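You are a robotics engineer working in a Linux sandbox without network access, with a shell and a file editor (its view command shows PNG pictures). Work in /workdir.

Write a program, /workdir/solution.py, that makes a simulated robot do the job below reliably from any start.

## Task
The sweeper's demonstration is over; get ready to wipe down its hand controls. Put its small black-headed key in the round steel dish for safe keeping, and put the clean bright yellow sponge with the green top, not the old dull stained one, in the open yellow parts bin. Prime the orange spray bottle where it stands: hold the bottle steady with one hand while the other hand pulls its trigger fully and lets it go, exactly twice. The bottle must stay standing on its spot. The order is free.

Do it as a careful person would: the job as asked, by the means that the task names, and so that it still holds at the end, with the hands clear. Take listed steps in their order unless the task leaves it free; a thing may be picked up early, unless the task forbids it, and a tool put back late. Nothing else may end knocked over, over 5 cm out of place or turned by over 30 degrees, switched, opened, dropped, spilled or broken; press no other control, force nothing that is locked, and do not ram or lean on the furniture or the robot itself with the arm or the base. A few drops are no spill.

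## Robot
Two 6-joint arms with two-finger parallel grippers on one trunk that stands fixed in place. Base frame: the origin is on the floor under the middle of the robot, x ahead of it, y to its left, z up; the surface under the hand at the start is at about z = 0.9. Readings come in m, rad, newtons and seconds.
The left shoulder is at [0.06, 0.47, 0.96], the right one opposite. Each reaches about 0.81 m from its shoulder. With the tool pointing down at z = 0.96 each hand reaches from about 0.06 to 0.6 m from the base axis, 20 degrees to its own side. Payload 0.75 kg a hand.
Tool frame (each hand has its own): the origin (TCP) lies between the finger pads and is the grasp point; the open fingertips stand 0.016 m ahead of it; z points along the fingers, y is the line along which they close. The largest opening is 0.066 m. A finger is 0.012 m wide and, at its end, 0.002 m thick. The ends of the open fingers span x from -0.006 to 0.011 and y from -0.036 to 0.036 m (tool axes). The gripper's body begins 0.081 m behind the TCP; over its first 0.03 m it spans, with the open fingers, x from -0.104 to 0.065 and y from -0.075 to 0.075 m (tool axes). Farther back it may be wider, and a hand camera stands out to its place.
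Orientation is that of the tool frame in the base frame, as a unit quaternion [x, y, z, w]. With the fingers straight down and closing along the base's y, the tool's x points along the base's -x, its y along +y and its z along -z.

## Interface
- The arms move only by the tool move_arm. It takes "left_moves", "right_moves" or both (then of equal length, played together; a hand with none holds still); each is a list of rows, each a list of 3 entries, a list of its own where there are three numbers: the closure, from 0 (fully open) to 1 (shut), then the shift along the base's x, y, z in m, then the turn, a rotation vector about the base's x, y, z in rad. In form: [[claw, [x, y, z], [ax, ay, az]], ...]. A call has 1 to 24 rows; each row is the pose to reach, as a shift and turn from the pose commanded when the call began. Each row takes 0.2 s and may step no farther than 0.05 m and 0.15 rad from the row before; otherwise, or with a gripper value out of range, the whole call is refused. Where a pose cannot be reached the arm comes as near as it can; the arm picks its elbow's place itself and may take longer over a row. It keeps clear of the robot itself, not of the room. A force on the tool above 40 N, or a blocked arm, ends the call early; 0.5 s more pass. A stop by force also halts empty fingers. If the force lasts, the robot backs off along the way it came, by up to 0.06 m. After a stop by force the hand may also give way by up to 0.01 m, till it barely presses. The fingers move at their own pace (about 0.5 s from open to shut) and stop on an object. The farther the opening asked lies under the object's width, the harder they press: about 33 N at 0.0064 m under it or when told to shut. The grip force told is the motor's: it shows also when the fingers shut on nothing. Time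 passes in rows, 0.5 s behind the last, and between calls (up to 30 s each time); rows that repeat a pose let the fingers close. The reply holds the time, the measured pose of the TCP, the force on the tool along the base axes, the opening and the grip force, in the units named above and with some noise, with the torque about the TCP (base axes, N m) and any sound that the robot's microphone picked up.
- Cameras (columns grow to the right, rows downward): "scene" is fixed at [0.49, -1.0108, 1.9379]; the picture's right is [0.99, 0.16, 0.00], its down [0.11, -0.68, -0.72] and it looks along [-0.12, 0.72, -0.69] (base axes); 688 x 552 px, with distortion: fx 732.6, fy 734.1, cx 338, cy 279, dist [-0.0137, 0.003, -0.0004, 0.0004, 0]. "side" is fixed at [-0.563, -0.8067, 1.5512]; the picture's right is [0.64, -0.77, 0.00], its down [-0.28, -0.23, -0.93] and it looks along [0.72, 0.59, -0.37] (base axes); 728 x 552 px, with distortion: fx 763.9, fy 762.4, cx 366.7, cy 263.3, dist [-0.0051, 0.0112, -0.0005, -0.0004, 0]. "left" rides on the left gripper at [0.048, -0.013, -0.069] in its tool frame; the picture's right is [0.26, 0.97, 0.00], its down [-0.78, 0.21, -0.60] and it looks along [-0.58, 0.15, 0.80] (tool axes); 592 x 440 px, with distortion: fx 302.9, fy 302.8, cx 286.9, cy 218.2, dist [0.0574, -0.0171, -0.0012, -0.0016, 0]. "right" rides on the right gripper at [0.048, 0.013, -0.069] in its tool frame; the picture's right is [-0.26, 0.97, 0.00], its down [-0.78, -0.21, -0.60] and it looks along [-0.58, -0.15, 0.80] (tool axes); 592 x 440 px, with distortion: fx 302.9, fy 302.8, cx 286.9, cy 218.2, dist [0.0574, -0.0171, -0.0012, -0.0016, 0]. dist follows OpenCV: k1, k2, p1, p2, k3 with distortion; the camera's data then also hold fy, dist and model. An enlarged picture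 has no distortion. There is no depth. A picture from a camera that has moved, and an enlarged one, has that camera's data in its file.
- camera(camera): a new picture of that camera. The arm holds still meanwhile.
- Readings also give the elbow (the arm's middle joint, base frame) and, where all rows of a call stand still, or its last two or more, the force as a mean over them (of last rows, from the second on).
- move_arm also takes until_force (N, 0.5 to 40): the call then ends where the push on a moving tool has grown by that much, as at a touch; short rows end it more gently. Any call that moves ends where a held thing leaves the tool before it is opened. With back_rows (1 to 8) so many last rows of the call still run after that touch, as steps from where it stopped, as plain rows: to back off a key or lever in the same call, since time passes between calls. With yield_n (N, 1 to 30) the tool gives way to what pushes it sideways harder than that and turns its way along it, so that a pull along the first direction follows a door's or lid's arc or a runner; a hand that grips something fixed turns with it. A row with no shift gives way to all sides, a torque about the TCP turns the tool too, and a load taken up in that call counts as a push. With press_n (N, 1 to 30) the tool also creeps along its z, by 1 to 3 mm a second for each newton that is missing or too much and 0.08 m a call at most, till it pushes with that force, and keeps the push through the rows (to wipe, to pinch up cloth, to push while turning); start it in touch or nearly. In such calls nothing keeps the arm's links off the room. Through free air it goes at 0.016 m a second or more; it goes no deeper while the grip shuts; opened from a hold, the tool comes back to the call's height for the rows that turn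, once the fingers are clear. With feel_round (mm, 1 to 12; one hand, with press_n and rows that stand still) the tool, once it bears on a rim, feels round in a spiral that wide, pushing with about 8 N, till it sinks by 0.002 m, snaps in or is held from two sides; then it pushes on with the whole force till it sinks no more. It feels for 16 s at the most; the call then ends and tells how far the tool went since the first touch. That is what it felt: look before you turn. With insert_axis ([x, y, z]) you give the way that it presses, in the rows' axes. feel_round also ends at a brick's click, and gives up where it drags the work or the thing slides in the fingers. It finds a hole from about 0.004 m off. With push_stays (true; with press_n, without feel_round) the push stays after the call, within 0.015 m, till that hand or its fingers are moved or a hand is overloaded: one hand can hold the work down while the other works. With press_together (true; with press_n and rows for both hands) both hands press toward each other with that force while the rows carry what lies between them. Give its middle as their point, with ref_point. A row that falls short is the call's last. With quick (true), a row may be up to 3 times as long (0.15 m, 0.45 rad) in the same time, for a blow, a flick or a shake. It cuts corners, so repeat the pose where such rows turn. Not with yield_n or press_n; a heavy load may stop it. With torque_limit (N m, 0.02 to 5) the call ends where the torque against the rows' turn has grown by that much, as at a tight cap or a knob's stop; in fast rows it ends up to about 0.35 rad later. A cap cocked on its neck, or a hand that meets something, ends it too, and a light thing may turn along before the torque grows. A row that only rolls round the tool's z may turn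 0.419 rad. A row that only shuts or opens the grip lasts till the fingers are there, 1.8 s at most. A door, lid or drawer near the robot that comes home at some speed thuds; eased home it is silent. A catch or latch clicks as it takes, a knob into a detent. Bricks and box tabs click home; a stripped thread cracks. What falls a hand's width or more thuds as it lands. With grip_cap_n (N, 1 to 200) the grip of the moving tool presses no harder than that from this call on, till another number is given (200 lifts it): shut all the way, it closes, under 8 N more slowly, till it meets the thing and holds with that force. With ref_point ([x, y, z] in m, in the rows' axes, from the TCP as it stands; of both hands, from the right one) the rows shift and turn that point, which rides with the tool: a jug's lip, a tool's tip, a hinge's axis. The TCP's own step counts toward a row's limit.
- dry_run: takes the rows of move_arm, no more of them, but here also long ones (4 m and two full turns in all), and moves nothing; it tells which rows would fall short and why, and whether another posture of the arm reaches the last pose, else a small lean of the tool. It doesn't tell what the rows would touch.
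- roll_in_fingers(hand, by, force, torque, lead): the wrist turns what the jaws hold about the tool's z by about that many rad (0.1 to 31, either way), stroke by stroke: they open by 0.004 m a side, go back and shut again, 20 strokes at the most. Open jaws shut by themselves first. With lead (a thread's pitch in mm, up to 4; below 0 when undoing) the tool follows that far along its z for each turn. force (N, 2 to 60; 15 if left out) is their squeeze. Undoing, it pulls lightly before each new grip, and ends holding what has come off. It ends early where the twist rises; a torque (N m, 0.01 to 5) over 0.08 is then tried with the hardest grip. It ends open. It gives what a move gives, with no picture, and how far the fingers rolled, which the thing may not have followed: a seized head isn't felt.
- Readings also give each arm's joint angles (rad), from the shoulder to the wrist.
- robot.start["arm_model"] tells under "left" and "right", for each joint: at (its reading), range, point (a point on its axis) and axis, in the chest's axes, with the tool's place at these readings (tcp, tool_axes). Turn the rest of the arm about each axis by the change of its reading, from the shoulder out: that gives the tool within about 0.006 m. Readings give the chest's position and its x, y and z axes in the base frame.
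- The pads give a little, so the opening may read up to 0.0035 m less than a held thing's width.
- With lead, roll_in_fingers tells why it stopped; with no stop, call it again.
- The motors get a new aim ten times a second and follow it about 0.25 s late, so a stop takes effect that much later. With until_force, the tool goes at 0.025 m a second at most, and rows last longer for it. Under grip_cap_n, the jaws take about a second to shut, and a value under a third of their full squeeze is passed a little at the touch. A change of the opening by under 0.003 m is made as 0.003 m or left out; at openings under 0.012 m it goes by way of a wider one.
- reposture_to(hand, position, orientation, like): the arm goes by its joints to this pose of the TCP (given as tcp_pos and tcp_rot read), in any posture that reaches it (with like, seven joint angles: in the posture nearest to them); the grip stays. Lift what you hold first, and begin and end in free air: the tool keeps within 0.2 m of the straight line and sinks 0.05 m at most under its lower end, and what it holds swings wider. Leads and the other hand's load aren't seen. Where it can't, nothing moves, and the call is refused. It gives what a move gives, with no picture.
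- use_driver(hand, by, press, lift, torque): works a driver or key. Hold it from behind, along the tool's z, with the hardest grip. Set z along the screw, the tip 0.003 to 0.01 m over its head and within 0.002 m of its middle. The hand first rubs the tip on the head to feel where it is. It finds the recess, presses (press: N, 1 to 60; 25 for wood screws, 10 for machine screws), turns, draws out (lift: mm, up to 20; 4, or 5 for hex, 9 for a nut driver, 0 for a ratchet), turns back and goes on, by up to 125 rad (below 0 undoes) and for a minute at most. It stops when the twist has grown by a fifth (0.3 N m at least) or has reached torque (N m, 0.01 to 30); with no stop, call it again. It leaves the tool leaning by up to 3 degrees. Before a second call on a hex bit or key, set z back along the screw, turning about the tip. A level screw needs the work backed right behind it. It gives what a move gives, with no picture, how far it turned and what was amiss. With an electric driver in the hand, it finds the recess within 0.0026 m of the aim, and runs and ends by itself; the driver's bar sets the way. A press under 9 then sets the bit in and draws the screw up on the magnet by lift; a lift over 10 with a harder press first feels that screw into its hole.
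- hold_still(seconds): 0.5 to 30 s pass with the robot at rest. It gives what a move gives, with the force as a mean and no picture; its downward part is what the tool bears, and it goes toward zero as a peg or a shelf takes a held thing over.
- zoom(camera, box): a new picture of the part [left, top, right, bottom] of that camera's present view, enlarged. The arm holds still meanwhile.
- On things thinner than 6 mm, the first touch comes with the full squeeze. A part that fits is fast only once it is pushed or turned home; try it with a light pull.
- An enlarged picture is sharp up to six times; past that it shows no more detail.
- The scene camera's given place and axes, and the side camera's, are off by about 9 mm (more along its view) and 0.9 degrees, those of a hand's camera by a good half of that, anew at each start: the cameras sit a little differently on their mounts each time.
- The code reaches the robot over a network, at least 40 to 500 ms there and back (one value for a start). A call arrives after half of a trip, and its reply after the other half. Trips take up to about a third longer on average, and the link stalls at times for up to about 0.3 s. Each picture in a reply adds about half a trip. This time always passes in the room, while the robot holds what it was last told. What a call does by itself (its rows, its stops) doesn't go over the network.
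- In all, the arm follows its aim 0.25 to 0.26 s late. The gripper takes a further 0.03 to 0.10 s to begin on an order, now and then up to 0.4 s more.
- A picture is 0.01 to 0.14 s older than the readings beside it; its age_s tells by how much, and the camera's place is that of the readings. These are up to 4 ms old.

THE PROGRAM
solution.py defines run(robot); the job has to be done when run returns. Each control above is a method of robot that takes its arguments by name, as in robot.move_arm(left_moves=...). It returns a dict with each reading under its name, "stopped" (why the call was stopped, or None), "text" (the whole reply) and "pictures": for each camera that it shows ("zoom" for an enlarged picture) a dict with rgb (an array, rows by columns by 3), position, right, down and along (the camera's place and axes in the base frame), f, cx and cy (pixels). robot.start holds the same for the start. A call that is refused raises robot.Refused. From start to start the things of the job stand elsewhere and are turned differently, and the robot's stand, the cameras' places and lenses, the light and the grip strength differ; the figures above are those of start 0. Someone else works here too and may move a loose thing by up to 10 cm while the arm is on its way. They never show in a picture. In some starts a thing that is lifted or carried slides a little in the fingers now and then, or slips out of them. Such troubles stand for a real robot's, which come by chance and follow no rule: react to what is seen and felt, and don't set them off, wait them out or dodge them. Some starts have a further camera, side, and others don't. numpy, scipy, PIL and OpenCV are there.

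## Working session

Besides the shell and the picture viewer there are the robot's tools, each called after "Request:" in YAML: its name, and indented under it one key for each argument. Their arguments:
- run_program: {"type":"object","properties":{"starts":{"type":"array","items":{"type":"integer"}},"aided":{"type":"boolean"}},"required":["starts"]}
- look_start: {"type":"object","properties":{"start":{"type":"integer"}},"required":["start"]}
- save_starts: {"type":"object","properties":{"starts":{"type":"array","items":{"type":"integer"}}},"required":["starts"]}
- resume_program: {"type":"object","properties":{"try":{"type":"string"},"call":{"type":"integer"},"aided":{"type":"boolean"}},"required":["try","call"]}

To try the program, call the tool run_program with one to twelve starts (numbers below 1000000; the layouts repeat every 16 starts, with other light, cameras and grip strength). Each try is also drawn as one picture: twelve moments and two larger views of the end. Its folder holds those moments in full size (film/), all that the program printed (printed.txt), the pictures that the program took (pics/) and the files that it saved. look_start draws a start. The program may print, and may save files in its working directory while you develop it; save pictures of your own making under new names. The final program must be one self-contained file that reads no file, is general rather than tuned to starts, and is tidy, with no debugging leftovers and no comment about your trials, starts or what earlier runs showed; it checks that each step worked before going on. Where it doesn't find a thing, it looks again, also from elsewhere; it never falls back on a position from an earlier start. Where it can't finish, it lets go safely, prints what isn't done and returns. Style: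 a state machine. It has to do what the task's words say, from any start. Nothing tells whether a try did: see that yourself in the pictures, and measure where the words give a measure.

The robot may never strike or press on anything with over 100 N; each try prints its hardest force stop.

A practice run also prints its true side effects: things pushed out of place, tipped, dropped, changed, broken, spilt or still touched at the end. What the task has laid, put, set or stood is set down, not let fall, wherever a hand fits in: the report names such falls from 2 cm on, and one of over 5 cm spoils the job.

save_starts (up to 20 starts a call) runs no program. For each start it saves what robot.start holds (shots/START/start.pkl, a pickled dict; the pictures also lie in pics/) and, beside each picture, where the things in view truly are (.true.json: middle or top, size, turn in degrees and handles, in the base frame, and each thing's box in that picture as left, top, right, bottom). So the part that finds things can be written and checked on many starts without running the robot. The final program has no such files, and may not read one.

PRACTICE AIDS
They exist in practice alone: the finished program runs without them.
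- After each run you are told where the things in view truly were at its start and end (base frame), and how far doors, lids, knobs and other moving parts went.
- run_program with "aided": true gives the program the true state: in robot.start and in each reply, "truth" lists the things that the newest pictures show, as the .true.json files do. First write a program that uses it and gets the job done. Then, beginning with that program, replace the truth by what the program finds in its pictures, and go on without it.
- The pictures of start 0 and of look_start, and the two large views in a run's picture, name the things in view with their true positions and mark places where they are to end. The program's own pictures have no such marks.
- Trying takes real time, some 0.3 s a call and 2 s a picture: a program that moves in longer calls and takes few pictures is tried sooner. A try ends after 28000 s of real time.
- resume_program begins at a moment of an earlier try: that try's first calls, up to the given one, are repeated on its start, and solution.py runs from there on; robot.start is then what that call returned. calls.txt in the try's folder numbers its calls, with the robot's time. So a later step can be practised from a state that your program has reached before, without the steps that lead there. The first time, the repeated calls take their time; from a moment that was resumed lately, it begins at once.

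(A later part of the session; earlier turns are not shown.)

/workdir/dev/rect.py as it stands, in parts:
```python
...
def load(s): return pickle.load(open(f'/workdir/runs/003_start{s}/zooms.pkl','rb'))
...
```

```bash
cd /workdir && cat > dev/sp.py <<'E'
import sys,pickle
from sol import *
np.set_printoptions(precision=1,suppress=True,linewidth=160)
for run in sys.argv[1:]:
    log=pickle.load(open(f'/workdir/runs/{run}/log.pkl','rb')); print(run)
    first=int([l for l in open(f'/workdir/runs/{run}/trace.txt') if 'CARRY' in l][0].split('call ')[1].split(',')[0])
    for i,(n,k,r) in enumerate(log):
        if n=='move_arm': m=r
        t=[t for t in r.get('truth',[]) if t['name']=='sponge']
        if n=='camera' and t and i>first and k['camera']=='right' and m['right_tcp_pos'][2]<1.12:
            R=Rotation.from_quat(m['right_tcp_rot']).as_matrix(); c=np.array(t[0]['corners']); 
            print(i+1,'tcp z %.3f w %.1f'%(m['right_tcp_pos'][2],m['right_gripper_width']*1000),'centre z',t[0]['centre'][2],'top',t[0]['top_z'],'centre in tool',R.T@(np.array(t[0]['centre'])-m['right_tcp_pos'])*1000,'corner z',c[:,2]*1000)
E
cd dev; python sp.py 014_start4 014_start5 014_start7 014_start2; cd ..; ls runs/014_start7/pics/*right.png runs/014_start5/pics/*right.png | tr '\n' ' '
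```

```text
014_start4
41 tcp z 1.091 w 36.1 centre z 1.069 top 1.093 centre in tool [ 6.7  0.5 22.4] corner z [1059. 1067. 1054. 1075.]
46 tcp z 0.936 w 65.8 centre z 0.92 top 0.936 centre in tool [ 6.2  0.6 16. ] corner z [907. 933. 933. 907.]
48 tcp z 0.945 w 65.8 centre z 0.92 top 0.936 centre in tool [ 7.5  0.5 24.5] corner z [933. 907. 907. 933.]
50 tcp z 0.966 w 65.8 centre z 0.93 top 0.956 centre in tool [ 9.   5.  36.2] corner z [937. 929. 923. 931.]
52 tcp z 0.966 w 65.8 centre z 0.93 top 0.956 centre in tool [ 8.7  5.1 36. ] corner z [936. 929. 923. 931.]
54 tcp z 0.926 w 65.8 centre z 0.92 top 0.936 centre in tool [8.6 0.6 5.9] corner z [907. 907. 907. 907.]
56 tcp z 0.948 w 65.8 centre z 0.92 top 0.936 centre in tool [12.6 -1.5 28.1] corner z [923. 907. 907. 921.]
58 tcp z 0.968 w 65.8 centre z 0.928 top 0.952 centre in tool [10.7 -5.  38.9] corner z [924. 934. 931. 922.]
60 tcp z 0.967 w 65.8 centre z 0.927 top 0.951 centre in tool [12.9 -6.  39.5] corner z [923. 931. 931. 923.]
62 tcp z 0.926 w 65.8 centre z 0.92 top 0.936 centre in tool [12.4  0.7  6.2] corner z [907. 907. 907. 933.]
64 tcp z 0.950 w 65.8 centre z 0.921 top 0.937 centre in tool [16.1  1.3 28.6] corner z [933. 909. 908. 933.]
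66 tcp z 0.966 w 65.8 centre z 0.932 top 0.959 centre in tool [16.2 -0.4 33.7] corner z [930. 932. 933. 931.]
68 tcp z 0.968 w 65.8 centre z 0.932 top 0.959 centre in tool [16.9 -1.4 34.9] corner z [932. 932. 931. 931.]
014_start5
24 tcp z 1.095 w 36.1 centre z 1.085 top 1.114 centre in tool [1.4 0.5 9.5] corner z [1084. 1086. 1085. 1083.]
30 tcp z 0.929 w 66.1 centre z 0.92 top 0.936 centre in tool [ 1.8 -0.7  9.4] corner z [907. 907. 907. 921.]
32 tcp z 0.950 w 66.1 centre z 0.92 top 0.936 centre in tool [ 7.5  1.  29.9] corner z [907. 933. 907. 933.]
34 tcp z 0.972 w 66.1 centre z 0.931 top 0.959 centre in tool [ 7.8  7.6 40.1] corner z [930. 935. 932. 927.]
36 tcp z 0.971 w 66.1 centre z 0.931 top 0.957 centre in tool [ 7.7  7.4 38.9] corner z [930. 935. 931. 926.]
38 tcp z 0.928 w 66.1 centre z 0.92 top 0.936 centre in tool [5.1 0.9 8.3] corner z [907. 933. 907. 907.]
40 tcp z 0.945 w 66.1 centre z 0.92 top 0.936 centre in tool [ 7.   0.6 24.7] corner z [933. 933. 907. 907.]
42 tcp z 0.970 w 66.1 centre z 0.931 top 0.958 centre in tool [ 9.4  6.8 38.8] corner z [930. 937. 932. 925.]
44 tcp z 0.964 w 66.1 centre z 0.927 top 0.95 centre in tool [ 8.7  4.9 36.1] corner z [931. 936. 923. 918.]
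014_start7
26 tcp z 1.091 w 36.5 centre z 1.073 top 1.101 centre in tool [ 4.7 -2.7 17.6] corner z [1072. 1062. 1076. 1061.]
30 tcp z 0.930 w 65.9 centre z 0.92 top 0.936 centre in tool [ 5.  -0.7 10.2] corner z [933. 907. 907. 933.]
32 tcp z 0.946 w 65.9 centre z 0.92 top 0.936 centre in tool [ 5.5 -1.1 26.1] corner z [907. 933. 921. 933.]
34 tcp z 0.967 w 65.9 centre z 0.931 top 0.958 centre in tool [ 8.6  0.4 35.2] corner z [922. 930. 940. 932.]
36 tcp z 0.965 w 65.9 centre z 0.931 top 0.956 centre in tool [11.3 -0.2 33.5] corner z [931. 940. 930. 921.]
014_start2
24 tcp z 1.094 w 37.1 centre z 1.083 top 1.113 centre in tool [ 3.   1.6 10.4] corner z [1075. 1089. 1092. 1078.]
29 tcp z 0.930 w 66.1 centre z 0.92 top 0.936 centre in tool [2.6 0.9 9.8] corner z [907. 921. 933. 907.]
31 tcp z 0.949 w 66.1 centre z 0.921 top 0.937 centre in tool [ 3.6  2.4 27.6] corner z [933. 933. 908. 908.]
33 tcp z 0.969 w 66.1 centre z 0.92 top 0.936 centre in tool [ 2.5  4.9 48.4] corner z [933. 921. 907. 907.]
35 tcp z 0.968 w 66.1 centre z 0.92 top 0.936 centre in tool [ 1.1 -8.  49.3] corner z [933. 921. 907. 907.]
runs/014_start5/pics/000_right.png runs/014_start5/pics/007_right.png runs/014_start5/pics/009_right.png runs/014_start5/pics/013_right.png runs/014_start5/pics/014_right.png runs/014_start5/pics/016_right.png runs/014_start5/pics/019_right.png runs/014_start5/pics/021_right.png runs/014_start5/pics/030_right.png runs/014_start5/pics/037_right.png runs/014_start5/pics/039_right.png runs/014_start5/pics/042_right.png runs/014_start5/pics/044_right.png runs/014_start5/pics/046_right.png runs/014_start5/pics/049_right.png runs/014_start5/pics/051_right.png runs/014_start5/pics/054_right.png runs/014_start5/pics/059_right.png runs/014_start5/pics/060_right.png runs/014_start7/pics/000_right.png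 runs/014_start7/pics/006_right.png runs/014_start7/pics/009_right.png runs/014_start7/pics/012_right.png runs/014_start7/pics/013_right.png runs/014_start7/pics/016_right.png runs/014_start7/pics/018_right.png runs/014_start7/pics/023_right.png runs/014_start7/pics/031_right.png runs/014_start7/pics/036_right.png runs/014_start7/pics/038_right.png runs/014_start7/pics/040_right.png runs/014_start7/pics/043_right.png runs/014_start7/pics/047_right.png runs/014_start7/pics/048_right.png 
```

```bash
cd /workdir && ls && wc -l src/*
```

```text
build.sh
dev
mont.py
pics
runs
shots
solution.py
src
start0
sub.py
summ.py
tr.sh
  192 src/10_geometry.py
   97 src/20_robot.py
  397 src/30_vision.py
   54 src/40_things.py
   53 src/50_atlas.py
  221 src/60_hand.py
  221 src/70_rig.py
  217 src/80_errands.py
  133 src/85_priming.py
  146 src/90_job.py
 1731 total
```

```bash
cd /workdir && cat src/80_errands.py
```

```text
# ---------------------------------------------------------------- taking a thing to its container

class Errand:
    """What the key and the sponge have in common. Poses are kept in the frame of the thing that they refer to."""
    thing = container = goal = None
    entry_height = None

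    def __init__(self, rig):
        self.rig, self.hand, self.done, self.setbacks = rig, None, False, 0
        self.hints = []         # where the thing may lie if it is not where it is mapped
        self.hold = None        # the tool's pose in the frame of the held thing
        self.way_down = None    # the tool's poses for setting it down, in the frame of the container

    def on_thing(self, pose):
        return self.rig.frame_of(self.thing) @ pose

    def on_container(self, pose):
        return self.rig.frame_of(self.container) @ pose

    def take_over(self, solid):
        """The thing is in the fingers: it leaves the map and becomes the hand's load."""
        self.hold = inverse(self.rig.frame_of(self.thing)) @ self.hand.pose
        self.hand.load = posed(inverse(self.hold), solid)
        self.rig.forget(self.thing)
        self.hand.rise(0.04)
        self.check_hold()

    def check_hold(self):
        if not self.holding():
            raise Setback(f'the {self.thing} is not in the fingers')

    def carry_over(self):
        """Brings the thing over the container, which is looked at again there."""
        hand = self.hand
        self.way_down = self.plan_way_down()
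        hand.travel(hand.above(self.on_container(self.way_down[0]), self.entry_height))
        self.check_hold()
        self.rig.watch(hand, self.container, self.rig.fixed_cameras)

    def put_back(self):
        """Sets the held thing down on the table where it was taken from."""
        hand, pose = self.hand, self.taken_at
        hand.travel(hand.above(pose, 0.04))
        hand.slide(pose, pace=0.006)
        hand.grip(FULL_OPENING)
        hand.load = []
        hand.rise(0.06)


class KeyErrand(Errand):
    thing, container, goal = 'key', 'dish', 'the key is in the steel dish'
    entry_height = 0.075
    OPENING = 0.044

    def holding(self):
        return 0.004 < self.hand.width < 0.036 and self.hand.squeeze > 5

    def pick(self):
        """Pinches the head across its width, with the fingertips down on the table."""
        hand = self.hand
        flip, skew, pitch, lean = grid((0, np.pi), np.arange(-45, 46, 9) * DEG, np.arange(-48, 49, 8) * DEG,
                                       np.array([-5, 0, 5]) * DEG)
        turns = about(2, flip + skew) @ about(0, lean) @ tool_turn(0, np.pi / 2 + pitch)
        tips = np.vstack(fingers(0.03, [FINGER_END])) - FINGERTIP
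        grasps = tip_at(turns, 0.0, 0.0, -(turns[:, 2] @ tips.T).min(1))
        poses = self.on_thing(grasps)
        costs = (skew / 0.45) ** 2 + (pitch / 0.9) ** 2 + (lean / 0.12) ** 2
        grasp = grasps[hand.choose([hand.above(poses, h) for h in (0, 0.03, 0.06)], costs, 0.025, opening=self.OPENING)]
        hand.grip(self.OPENING)
        hand.travel(hand.above(self.on_thing(grasp), 0.055))
        self.rig.watch(hand, 'key')
        hand.settle(hand.above(self.on_thing(grasp), 0.016), 2.5 * MM)
        self.rig.watch(hand, 'key')
        self.taken_at = self.on_thing(grasp)
        for _ in range(3):
            hand.slide(shifted(self.taken_at, -1.5 * MM * UP), pace=0.004)
            if hand.pose[2, 3] < self.taken_at[2, 3] + 1.2 * MM:
                break
        hand.grip(0.0)
        self.check_hold()
        self.take_over([np.vstack(KEY.parts)])

    def plan_way_down(self):
        hand = self.hand
        yaw, x, y, tilt = grid(np.arange(0, 360, 15) * DEG, *[np.array([-15, 0, 15]) * MM] * 2, np.array([-15, 0, 15]) * DEG)
        lying = frame(about(2, yaw) @ about(1, tilt), np.column_stack([x, y, DISH_FLOOR + 0.012 * abs(tilt)]))
        ways = lying @ frame(origin=(-0.01, 0, 0)) @ self.hold
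        poses = self.on_container(ways)
        turned = abs(hand.joints_for(poses) - hand.joints)[:, 3:].sum(1)
        costs = (np.hypot(x, y) / 0.03) ** 2 + (tilt / 0.2) ** 2 + 0.1 * turned
        stages = [hand.above(poses, h) for h in (0, 0.03, self.entry_height)]
        return [ways[hand.choose(stages, costs, 0.022, opening=self.OPENING)]]

    def set_down(self):
        hand, pose = self.hand, self.on_container(self.way_down[0])
        hand.slide(hand.above(pose, 0.04), hand.above(pose, 0.012))
        hand.settle(pose, 3 * MM, pace=0.004, tries=3)
        if hand.pose[2, 3] > pose[2, 3] + 0.012:
            raise Setback('the key does not come down to the floor of the dish')
        hand.grip(self.OPENING)
        hand.load = []
        hand.rise(self.entry_height)

    def lies_inside(self, view):
        """Whether the floor of the dish shows a dark patch of the size of the key's head."""
        floor = view.stamp(posed(self.on_container(np.eye(4)), [oval(60, 60, 4)])) > view.blocked
        head = view.stamp(posed(self.on_container(np.eye(4)), [KEY_HEAD])).sum()
        if floor.sum() < 5 * head:
            return False
        brightness = view.rgb.mean(2)
        patches = (floor & (brightness < 0.55 * np.median(brightness[floor]))).astype(np.uint8)
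        kernel = cv2.getStructuringElement(cv2.MORPH_ELLIPSE, (int(0.45 * np.sqrt(head)) | 1,) * 2)
        stats = cv2.connectedComponentsWithStats(cv2.morphologyEx(patches, cv2.MORPH_OPEN, kernel))[2]
        return any(0.5 * head < area < 1.6 * head for area in stats[1:, cv2.CC_STAT_AREA])


class SpongeErrand(Errand):
    """The sponge is as wide as the open jaws, so it takes a knack to get them over it and off it again."""
    thing, container, goal = 'sponge', 'bin', 'the clean sponge is in the yellow bin'
    entry_height = 0.16
    OPENING = 0.035
    TIP_HEIGHT = 0.010

    def holding(self):
        return self.hand.opening < 0.05 and self.hand.squeeze > 2.5

    def pick(self):
        """One finger goes down beside the sponge and pushes it in line; then the other is tipped over the far edge."""
        hand = self.hand
        flip, side, pitch, lean, along = grid((0, np.pi), (-1, 1), np.arange(-32, 33, 8) * DEG, np.arange(0, 25, 4) * DEG,
                                              np.array([-10, 0, 10]) * MM)

        def first_finger_at(extra_lean, outside, height):
            angle = lean + extra_lean * DEG
            turns = about(2, flip) @ about(0, -side * angle) @ tool_turn(0, np.pi / 2 + pitch)
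            across = np.cos(flip) * side * (SPONGE_SIZE[1] / 2 + outside - FULL_OPENING / 2 * np.cos(angle))
            return tip_at(turns, along, across, height + FULL_OPENING / 2 * np.sin(angle))

        slant = FULL_OPENING * np.sin(lean)
        ways = np.array([first_finger_at(10, 4 * MM, 44 * MM), first_finger_at(10, 4 * MM, 23 * MM),
                         first_finger_at(10, -2 * MM, 22 * MM),
                         first_finger_at(2, -5 * MM, np.clip(28 * MM - slant, 6 * MM, 20 * MM)),
                         first_finger_at(0, -7 * MM, np.maximum(self.TIP_HEIGHT - slant / 2, 4 * MM))])
        poses = self.on_thing(ways)
        costs = (lean / 0.25) ** 2 + ((pitch + 8 * DEG) / 0.6) ** 2 + (along / 0.018) ** 2
        stages = [hand.above(poses[0], 0.025), poses[0], poses[1], poses[-1]]
        way = ways[:, hand.choose(stages, costs, 0.025, touching=['sponge'])]
        hand.travel(hand.above(self.on_thing(way[0]), 0.025))
        self.rig.watch(hand, 'sponge')
        hand.settle(self.on_thing(way[0]))
        self.rig.watch(hand, 'sponge')
        hand.settle(self.on_thing(way[0]), tries=3)
        hand.slide(*self.on_thing(way[1:]), pace=0.004)
        self.taken_at = self.on_thing(way[-1])
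        hand.settle(self.taken_at, 3 * MM, pace=0.004, tries=1)
        hand.grip(self.OPENING, 12)
        self.check_hold()
        self.take_over([box((-48, 48), (-33, 33), (0, 32))])

    def plan_way_down(self):
        """The sponge is laid across the bin, since the hand fits in only lengthwise."""
        hand = self.hand
        held_pitch = np.arcsin(self.hold[2, 0])
        side, skew, x, y, pitch, drop = grid((-1, 1), np.array([-8, 0, 8]) * DEG, np.arange(-24, 25, 12) * MM,
                                             np.arange(-12, 13, 6) * MM, np.arange(-24, 25, 8) * DEG, np.array([0, 6, 12]) * MM)
        lying = frame(about(2, side * np.pi / 2 + skew), np.column_stack([x, y, BIN_FLOOR + drop]))
        ways = lying @ tip_at(tool_turn(0, np.pi / 2 + pitch), 0, 0, self.TIP_HEIGHT)
        poses = self.on_container(ways)
        costs = ((pitch - held_pitch) / 0.4) ** 2 + drop / 0.008 + (skew / 0.25) ** 2 + (y / 0.02) ** 2
        load, hand.load = hand.load, []
        try:
            return [ways[hand.choose([hand.above(poses, h) for h in (0, 0.05, 0.1)], costs, 0.02)]]
        finally:
            hand.load = load

    def set_down(self):
        hand = self.hand
        down = self.on_container(self.way_down[0])
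        hand.slide(*[hand.above(down, h) for h in (0.12, 0.08, 0.05)], pace=0.015)
        hand.settle(hand.above(down, 0.05), 3 * MM, tries=2)
        self.check_hold()
        hand.slide(hand.above(down, 0.02), down, pace=0.008)
        self.let_go(down)
        hand.rise(self.entry_height - 0.04)

    def let_go(self, pose):
        """Open jaws may stay wedged on the sponge; they then press it down with a twist and try again."""
        hand = self.hand
        hand.settle(pose, 3 * MM, pace=0.004, tries=2)
        hand.grip(FULL_OPENING)
        hand.load = []
        for twist in (8, -8, 14, -14, 0):
            if not self.follows(hand.above(pose, 0.016)) and not self.follows(hand.above(pose, 0.036), 0.012):
                return
            hand.slide(shifted(moved(pose, twist * DEG * np.eye(6)[5]), -4 * MM * UP), pace=0.004)
        raise Setback('the sponge clings to the fingers')

    def follows(self, pose, aside=0.0):
        """Moves the hand to the pose, and perhaps aside from there; tells whether the sponge came along with that."""
        hand = self.hand
        if aside:
            hand.slide(pose, pace=0.006)
        before = self.rig.view(hand.side).colour(green) > 0.5
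        hand.slide(pose @ frame(origin=(0, aside, 0)), pace=0.006)
        after = self.rig.view(hand.side).colour(green) > 0.5
        print('iou %.2f %.2f' % ((before & after).sum() / (before | after).sum(), after.mean()))
        return (before & after).sum() > 0.9 * (before | after).sum()

    def lies_inside(self, view):
        """Whether the sponge's green shows low down in the bin."""
        pose = self.on_container(np.eye(4))
        low_down = view.stamp(posed(pose, [box((-112, 112), (-68, 68), (4, 60))]))
        opening = view.stamp(posed(pose, [box((-112, 112), (-70, 70), [125])]))
        whole = view.stamp(posed(pose, SPONGE.parts)).sum()
        return (view.colour(green)[(low_down & opening) > view.blocked] > 0.5).sum() > 0.15 * whole
```

```bash
cd /workdir && cat src/10_geometry.py src/20_robot.py src/40_things.py src/50_atlas.py
```

```text
"""Put the key in the steel dish and the clean sponge in the yellow bin, and prime the orange spray bottle.

Things are found by fitting their known shapes to the outlines of their colours in the pictures. The fixed
cameras give a rough map; every grasp is then steered by the hand's own camera, which is first calibrated
on the fingers that it sees. The trigger is pulled by squeezing it against the bottle's collar while the
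other hand holds the neck. The job itself is the state machine in class Job.
"""
import itertools
from contextlib import suppress
from dataclasses import dataclass
from enum import Enum, auto

import cv2
import numpy as np
from scipy.linalg import block_diag
from scipy.ndimage import distance_transform_edt
from scipy.spatial import ConvexHull
from scipy.spatial.transform import Rotation

MM = 0.001
DEG = np.pi / 180
UP = np.array([0.0, 0.0, 1.0])
FAR = 0.05
TABLE_Z = 0.9
WORK_ZONE = ((0.2, 0.8), (-0.65, 0.65))


# ---------------------------------------------------------------- geometry

def turn(vector):
    return Rotation.from_rotvec(vector).as_matrix()


def turn_vector(matrix):
    return Rotation.from_matrix(matrix).as_rotvec()


def about(axis, angle):
    """Rotations about the x, y or z axis (0, 1, 2) by one angle or an array of them."""
    angle = np.asarray(angle, float)
    i, j = (axis + 1) % 3, (axis + 2) % 3
    matrix = np.zeros(angle.shape + (3, 3))
    matrix[..., axis, axis] = 1
    matrix[..., i, i] = matrix[..., j, j] = np.cos(angle)
    matrix[..., j, i] = np.sin(angle)
    matrix[..., i, j] = -np.sin(angle)
    return matrix


def frame(rotation=np.eye(3), origin=(0, 0, 0)):
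    rotation, origin = np.asarray(rotation), np.asarray(origin)
    pose = np.zeros(np.broadcast_shapes(rotation.shape[:-2], origin.shape[:-1]) + (4, 4))
    pose[..., :3, :3], pose[..., :3, 3], pose[..., 3, 3] = rotation, origin, 1
    return pose


def inverse(pose):
    back = np.swapaxes(pose[..., :3, :3], -1, -2)
    return frame(back, -(back @ pose[..., :3, 3:])[..., 0])


def moved(pose, change):
    """The pose after a shift, and a turn about its own origin, in the outer axes."""
    return frame(turn(change[3:]) @ pose[:3, :3], pose[:3, 3] + change[:3])


def gap(pose, other):
    """The shift and the turn that lead from one pose to another."""
    return np.concatenate([other[:3, 3] - pose[:3, 3], turn_vector(other[:3, :3] @ pose[:3, :3].T)])


def carry(pose, points):
    """Points (n, 3) given in the frame of each pose, in the outer frame."""
    return points @ np.swapaxes(pose[..., :3, :3], -1, -2) + pose[..., None, :3, 3]


def shifted(pose, shift):
    return frame(pose[..., :3, :3], pose[..., :3, 3] + shift)


def backed(pose, distance):
    """A tool pose drawn back along its fingers."""
    return shifted(pose, -distance * pose[..., :3, 2])


def standing(spot):
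    """The frame of a thing on the table at spot = (x, y, yaw); three more numbers raise it and lean it."""
    rise, *lean = spot[3:] if len(spot) > 3 else (0, 0, 0)
    return frame(turn([*lean, 0]) @ about(2, spot[2]), [spot[0], spot[1], TABLE_Z + rise])


def motion_at(point):
    """How a small shift and turn about the origin move a thing at the point: x, y, yaw, rise and leans."""
    matrix = np.eye(6)
    matrix[:3, 3:] = np.cross(np.eye(3), point).T
    return matrix[[0, 1, 5, 2, 3, 4]]


def turns_about(points, axes):
    """Small turns about axes through points, as columns of a shift and a turn about the origin."""
    return np.vstack([np.cross(points, axes).T, np.transpose(axes)])


def wrap(angle, period=2 * np.pi):
    return (angle + period / 2) % period - period / 2


def ramp(value, zero, one):
    return np.clip((value - zero) / (one - zero), 0, 1)


def grid(*axes):
    """All combinations of the given values, as one array for each axis."""
    return [a.ravel() for a in np.meshgrid(*axes, indexing='ij')]


# ---------------------------------------------------------------- solids: lists of convex parts, given in mm

def box(xs, ys, zs):
    return MM * np.array(list(itertools.product(xs, ys, zs)), float)


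def oval(half_x, half_y, z, squareness=2.0):
    angle = np.linspace(0, 2 * np.pi, 32, endpoint=False)
    unit = np.column_stack([np.cos(angle), np.sin(angle)])
    rim = np.sign(unit) * abs(unit) ** (2 / squareness) * [half_x, half_y]
    return MM * np.column_stack([rim, np.full(len(rim), z)])


def drum(radius, low, high):
    return np.vstack([oval(radius, radius, low), oval(radius, radius, high)])


def slab(profile, half_width):
    """A side profile of (x, z) corners, with a width along y."""
    return np.vstack([box([x], (-half_width, half_width), [z]) for x, z in profile])


def plate(half_profile, low, high):
    """A top view of (x, y) corners, mirrored in y, with a height."""
    return np.vstack([box([x], (-y, y), (low, high)) for x, y in half_profile])


def rounded(half_x, half_y, radius, low, high):
    arc = np.linspace(0, np.pi / 2, 5)
    corners = [(side * (half_x - radius + radius * np.cos(a)), half_y - radius + radius * np.sin(a))
               for side in (-1, 1) for a in arc]
    return plate(corners, low, high)


def posed(pose, parts):
    return [carry(pose, part) for part in parts]


def skin(parts, spacing):
    """Points spread over the surface of a solid."""
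    points = []
    for part in parts:
        for corners in part[ConvexHull(part).simplices]:
            n = int(np.linalg.norm(corners - np.roll(corners, 1, 0), axis=1).max() / spacing * 1.5) + 1
            a, b = grid(np.arange(n + 1), np.arange(n + 1))
            points.append(np.column_stack([a, b, n - a - b])[a + b <= n] / n @ corners)
    points = np.vstack([np.vstack(parts)] + points)
    return points[np.unique(np.round(points / spacing), axis=0, return_index=True)[1]]


class Field:
    """The signed distance to a solid, looked up in a grid."""

    def __init__(self, parts, cell):
        corners = np.vstack(parts)
        self.cell, self.low = cell, corners.min(0) - FAR
        self.size = np.ceil((corners.max(0) + FAR - self.low) / cell).astype(int)
        inside = np.zeros(self.size, bool)
        for part in parts:
            first = ((part.min(0) - self.low) / cell).astype(int) - 1
            last = ((part.max(0) - self.low) / cell).astype(int) + 2
            index = np.column_stack(grid(*map(np.arange, first, last)))
            for plane in ConvexHull(part).equations:
                index = index[(self.low + index * cell) @ plane[:3] + plane[3] < cell / 2]
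            inside[tuple(index.T)] = True
        self.distance = (cell * (distance_transform_edt(~inside) - distance_transform_edt(inside))).astype(np.float32)

    def nearest(self, pose, points):
        """The least distance of each row of points from the solid at the pose; FAR at the most."""
        index = ((points - pose[:3, 3]) @ pose[:3, :3] - self.low) / self.cell + 0.5
        near = ((index >= 0) & (index < self.size)).all(-1)
        distances = np.full(near.shape, FAR)
        distances[near] = self.distance[tuple(index[near].astype(int).T)]
        return np.minimum(distances.min(-1), FAR)


# ---------------------------------------------------------------- the arms: kinematics and shape

SHOULDER = {'left': np.array([0.06, 0.47, 0.96]), 'right': np.array([0.06, -0.47, 0.96])}
JOINT_SIGNS = {'left': np.array([-1, 1, 1, -1, 1, -1]), 'right': np.ones(6)}
UPPER_ARM = np.array([0.05955, 0.0, 0.3])
FOREARM = 0.3
WRIST_TO_TCP = 0.1997
TOOL_AXES = np.array([[0.0, 0, 1], [0, 1, 0], [-1, 0, 0]])
JOINT_LOW = np.array([-2.0, -1.6, 0.55, -2.5, 0.25, -2.95])
JOINT_HIGH = np.array([2.0, 1.18, 2.9, 2.5, 2.15, 2.95])
REST = np.array([0.0, -0.45, 1.45, 0.0, 1.75, 0.0])
FULL_OPENING = 0.066
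FINGERTIP = np.array([0.0025, 0.0, 0.016])


def tool_turn(azimuth, dip, roll=0.0):
    """The fingers point along the azimuth, dipped below level; with no roll they close level."""
    return about(2, azimuth) @ about(1, dip) @ about(0, roll) @ TOOL_AXES


def forward(side, joints):
    """The frames of the tool and of the forearm."""
    waist, shoulder, elbow, roll, pitch, spin = np.moveaxis(joints, -1, 0)
    elbow_at = SHOULDER[side] + about(2, waist) @ about(1, shoulder) @ UPPER_ARM
    forearm = about(2, waist) @ about(1, shoulder + elbow - np.pi / 2)
    tool = forearm @ about(0, roll) @ about(1, pitch) @ about(0, spin) @ TOOL_AXES
    tcp = elbow_at + FOREARM * forearm[..., 0] + WRIST_TO_TCP * tool[..., 2]
    return frame(tool, tcp), frame(forearm, elbow_at)


def joint_motions(side, joints):
    """How each joint moves the tool, as columns of a shift and a turn about the origin."""
    tool, forearm = forward(side, joints)
    wrist, across, along = backed(tool, WRIST_TO_TCP)[:3, 3], forearm[:3, 1], forearm[:3, 0]
    axes = [UP, across, across, along, turn(joints[3] * along) @ across, tool[:3, 2]]
    return turns_about([SHOULDER[side], SHOULDER[side], forearm[:3, 3], wrist, wrist, wrist], axes)


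def solve(side, tool):
    """The joints (elbow up, wrist bent forward) for tool poses; out of reach, the elbow comes out straight."""
    wrist = tool[..., :3, 3] - WRIST_TO_TCP * tool[..., :3, 2] - SHOULDER[side]
    reach, upper = np.linalg.norm(wrist, axis=-1), np.linalg.norm(UPPER_ARM)
    rise = np.arcsin(wrist[..., 2] / reach)
    at_shoulder = np.arccos(np.clip((upper ** 2 + reach ** 2 - FOREARM ** 2) / (2 * upper * reach), -1, 1))
    at_wrist = np.arccos(np.clip((FOREARM ** 2 + reach ** 2 - upper ** 2) / (2 * FOREARM * reach), -1, 1))
    waist = np.arctan2(wrist[..., 1], wrist[..., 0])
    shoulder = np.pi / 2 - rise - at_shoulder - np.arctan2(UPPER_ARM[0], UPPER_ARM[2])
    forearm = about(2, waist) @ about(1, at_wrist - rise)
    m = np.swapaxes(forearm, -1, -2) @ tool[..., :3, :3] @ TOOL_AXES.T
    return np.stack([waist, shoulder, at_wrist - rise + np.pi / 2 - shoulder,
                     np.arctan2(m[..., 1, 0], -m[..., 2, 0]), np.arccos(np.clip(m[..., 0, 0], -1, 1)),
                     np.arctan2(m[..., 0, 1], m[..., 0, 2])], -1)


def spare(joints):
    """The radians left to the nearest joint limit."""
    return np.minimum(joints - JOINT_LOW, JOINT_HIGH - joints).min(-1)


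def awkwardness(joints):
    """The cost of a posture. With the elbow near straight, the joints' friction passes for a great force."""
    return (4 * np.maximum(0.25 - spare(joints), 0) + 4 * np.maximum(1.05 - joints[..., 2], 0) ** 2
            + 0.04 * abs(joints - REST)[..., 3:].sum(-1))


def tip_at(turns, x, y, z):
    """Tool poses with these turns and the middle between the fingertips at these places."""
    return frame(turns, np.stack(np.broadcast_arrays(x, y, z), -1) - turns @ FINGERTIP)


FINGER_END = np.vstack([box((-2.4, 7.3), (0.3, 2), [16]), box((-15.2, 15.2), (3.7, 17.9), [-21.6])])
FINGER_MIDDLE = np.vstack([FINGER_END[4:], box((-27, 24), (6, 32), [-53])])
FINGER_ROOT = np.vstack([FINGER_MIDDLE[4:], box((-22, 22), (1, 33), [-62]), box((-20, 20), (1, 30), [-80])])
HAND_BODY = [box((-24, 24), (-75, 75), (-106, -79)),
             box((-30, 30), (-32, 32), (-140, -106)),
             slab([(-61, -110), (-98, -92), (-108, -118), (-72, -138)], 22),
             box((-62, -30), (-14, 14), (-138, -116)),
             slab([(24, -90), (44, -80), (54, -68), (67, -81), (55, -95), (24, -98)], 24),
             drum(36, -220, -140)]
FOREARM_BODY = [box((0, 300), (-30, 30), (-25, 35))]


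def fingers(opening, sections=(FINGER_END, FINGER_MIDDLE, FINGER_ROOT)):
    return [(part + [0, opening / 2, 0]) * [1, side, 1] for side in (1, -1) for part in sections]


def finger_skin(opening):
    points = FINGER_SKIN + [0, opening / 2, 0]
    return np.vstack([points, points * [1, -1, 1]])


FINGER_SKIN = skin([FINGER_END, FINGER_MIDDLE, FINGER_ROOT], 8 * MM)
HAND_SKIN = np.vstack([skin(HAND_BODY[:-1], 8 * MM), skin(HAND_BODY[-1:], 20 * MM)])
FOREARM_SKIN = skin(FOREARM_BODY, 30 * MM)
ARM_FIELDS = (Field(HAND_BODY + fingers(0.04), 4 * MM), Field(FOREARM_BODY, 8 * MM))


# ---------------------------------------------------------------- the things

# The bottle: the origin lies under its neck, and x points out of the nozzle.
BOTTLE_RINGS = [oval(50.1, 27.1, 0, 2.6), oval(53.7, 28, 8, 2.6), oval(53.6, 28.6, 100, 2.6),
                oval(47.3, 25.8, 116, 2.6), oval(30.8, 21.3, 147, 2.5), oval(15.5, 15.9, 177),
                oval(13.6, 13.6, 186), oval(13.6, 13.6, 208.6)]
BOTTLE_BODY = [np.vstack(BOTTLE_RINGS[:4])] + [np.vstack(BOTTLE_RINGS[k:k + 2]) for k in range(3, 7)]
COLLAR = [drum(16.5, 208.6, 226.2), drum(10.7, 226.2, 240)]
TRIGGER = [slab([(31.2, 246), (40.6, 247), (39.6, 220.6), (47.2, 220.6)], 6.2),
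           slab([(38.8, 201.6), (43.9, 201.6), (39.6, 220.6), (47.2, 220.6)], 6.2)]
TRIGGER_PIVOT = np.array([36, 0, 248]) * MM
TRIGGER_TRAVEL = 20 * DEG
NOZZLE = [box((45, 58), (-7.4, 7.4), (252.8, 267.8))]
SPRAY_HEAD = (slab([(45, 250), (45, 268), (42, 270), (-24, 267), (-31, 262), (-35, 245), (-16, 238), (14, 240)], 12.5),
              slab([(-31, 262), (-39.5, 232), (-34, 226.5), (-16, 238)], 12.5))
BOTTLE_TOP = COLLAR + TRIGGER + NOZZLE
BOTTLE = Shape(orange, BOTTLE_BODY + BOTTLE_TOP, 2 * np.pi, SPRAY_HEAD, least_fill=0.5,
               field=Field([*BOTTLE_BODY, *BOTTLE_TOP, *SPRAY_HEAD], 2.5 * MM))
HEAD_FIELD, TRIGGER_FIELD = Field([*NOZZLE, *SPRAY_HEAD], 1.5 * MM), Field(TRIGGER, 2 * MM)
OTHER_BOTTLE = Shape(blue, BOTTLE_BODY, np.pi, least_fill=0.5, least_score=0.45,
                     field=Field([np.vstack([oval(62, 36, 0, 3), oval(62, 36, 120, 3), oval(66, 28, 275, 3)])], 5 * MM))

# The key: the origin lies under the widest part of its head, and x points along the blade.
KEY_HEAD = plate([(-12, 8), (-11, 10.8), (-8, 12.6), (7, 12.6), (17.5, 5.5)], 0, 6)
KEY_BLADE = [box((17.5, 21.5), (-5, 5), (2, 4)), plate([(21.5, 3), (34, 3), (37.5, 0.3)], 2, 4)]
KEY = Shape(grey, [KEY_HEAD] + KEY_BLADE, 2 * np.pi, marker=black)

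DISH_FLOOR = 14 * MM
DISH_WALL = np.vstack([box((58, 62), (-12, 12), [0]), box((69, 75), (-15, 15), [42])])
DISH = Shape(steel, [drum(73, 40, 42)], 0, least_score=0.5,
             field=Field(list(carry(frame(about(2, np.arange(16) * np.pi / 8)), DISH_WALL)), 3 * MM))

SPONGE_SIZE = np.array([96, 66, 32]) * MM
SPONGE = Shape(green, [rounded(47.5, 32, 8, 24, 31), rounded(46.5, 31, 7, 31, 32)], np.pi,
               field=Field([box((-48, 48), (-33, 33), (0, 32))], 4 * MM))

# The bin: x points out of its low front.
BIN_WALLS = [np.vstack([box((-117.5, 117.5), (side * 71, side * 75), [125]),
                        box((-114, 114), (side * 68, side * 71), [0])]) for side in (-1, 1)]
BIN_WALLS += [np.vstack([box((-117.5, -113), (-75, 75), [125]), box((-114, -111), (-71, 71), [0])]),
              np.vstack([box((112, 116), (-73, 73), [65]), box((111, 114), (-71, 71), [0])]),
              box((-114, 114), (-71, 71), (0, 4)), box((-117, -102), (-73, 73), (112, 121)),
              box((114, 117.5), (-74, -63), (65, 125)), box((114, 117.5), (63, 74), (65, 125))]
BIN_SIDES = BIN_WALLS[:3] + BIN_WALLS[5:6]
BIN = Shape(yellow, BIN_WALLS, np.pi, lopsided=True,
            field=Field(BIN_SIDES + [part * [-1, 1, 1] for part in BIN_SIDES[2:]], 2.5 * MM))
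BIN_FLOOR, BIN_HALF_WIDTH = 4 * MM, 68 * MM

# The shapes in which each thing may be found.
THINGS = {'bottle': [BOTTLE], 'bin': [BIN], 'dish': [DISH], 'other bottle': [OTHER_BOTTLE],
          'sponge': [SPONGE], 'key': [KEY]}
FIXTURES = ('bottle', 'bin', 'dish', 'other bottle')


# ---------------------------------------------------------------- what is believed

class Atlas:
    """A Kalman filter over the things' spots and over how far the arms and the cameras lie off their data."""

    def __init__(self):
        self.owners, self.mean, self.covariance = np.zeros(0, object), np.zeros(0), np.zeros((0, 0))

    def __contains__(self, name):
        return (self.owners == name).any()

    def __getitem__(self, name):
        return self.mean[self.owners == name]

    def forget(self, name):
        keep = self.owners != name
        self.owners, self.mean, self.covariance = self.owners[keep], self.mean[keep], self.covariance[keep][:, keep]

    def put(self, name, mean, spread):
        self.forget(name)
        self.owners = np.append(self.owners, [name] * len(mean))
        self.mean = np.append(self.mean, mean)
        self.covariance = block_diag(self.covariance, np.diag(np.square(spread)))

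    def loosen(self, name, spread):
        index = np.flatnonzero(self.owners == name)
        self.covariance[index, index] += np.square(spread)

    def matrix(self, slopes):
        """A linear function of all that is believed, from its slopes for each name."""
        matrix = np.zeros((6, len(self.mean)))
        for name, block in slopes.items():
            matrix[:, self.owners == name] = block
        return matrix

    def doubt(self, slopes):
        matrix = self.matrix(slopes)
        return matrix @ self.covariance @ matrix.T

    def update(self, slopes, information, pull, limit=np.inf):
        """Takes in a measurement of that function, unless it surprises by more than the limit."""
        matrix, doubt = self.matrix(slopes), self.doubt(slopes)
        damping = np.linalg.inv(np.eye(6) + information @ doubt)
        weighted = damping @ pull
        if weighted @ doubt @ weighted > limit:
            return False
        gain = self.covariance @ matrix.T
        self.mean = self.mean + gain @ weighted
        self.covariance = self.covariance - gain @ damping @ information @ gain.T
        self.covariance = (self.covariance + self.covariance.T) / 2
        return True
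```

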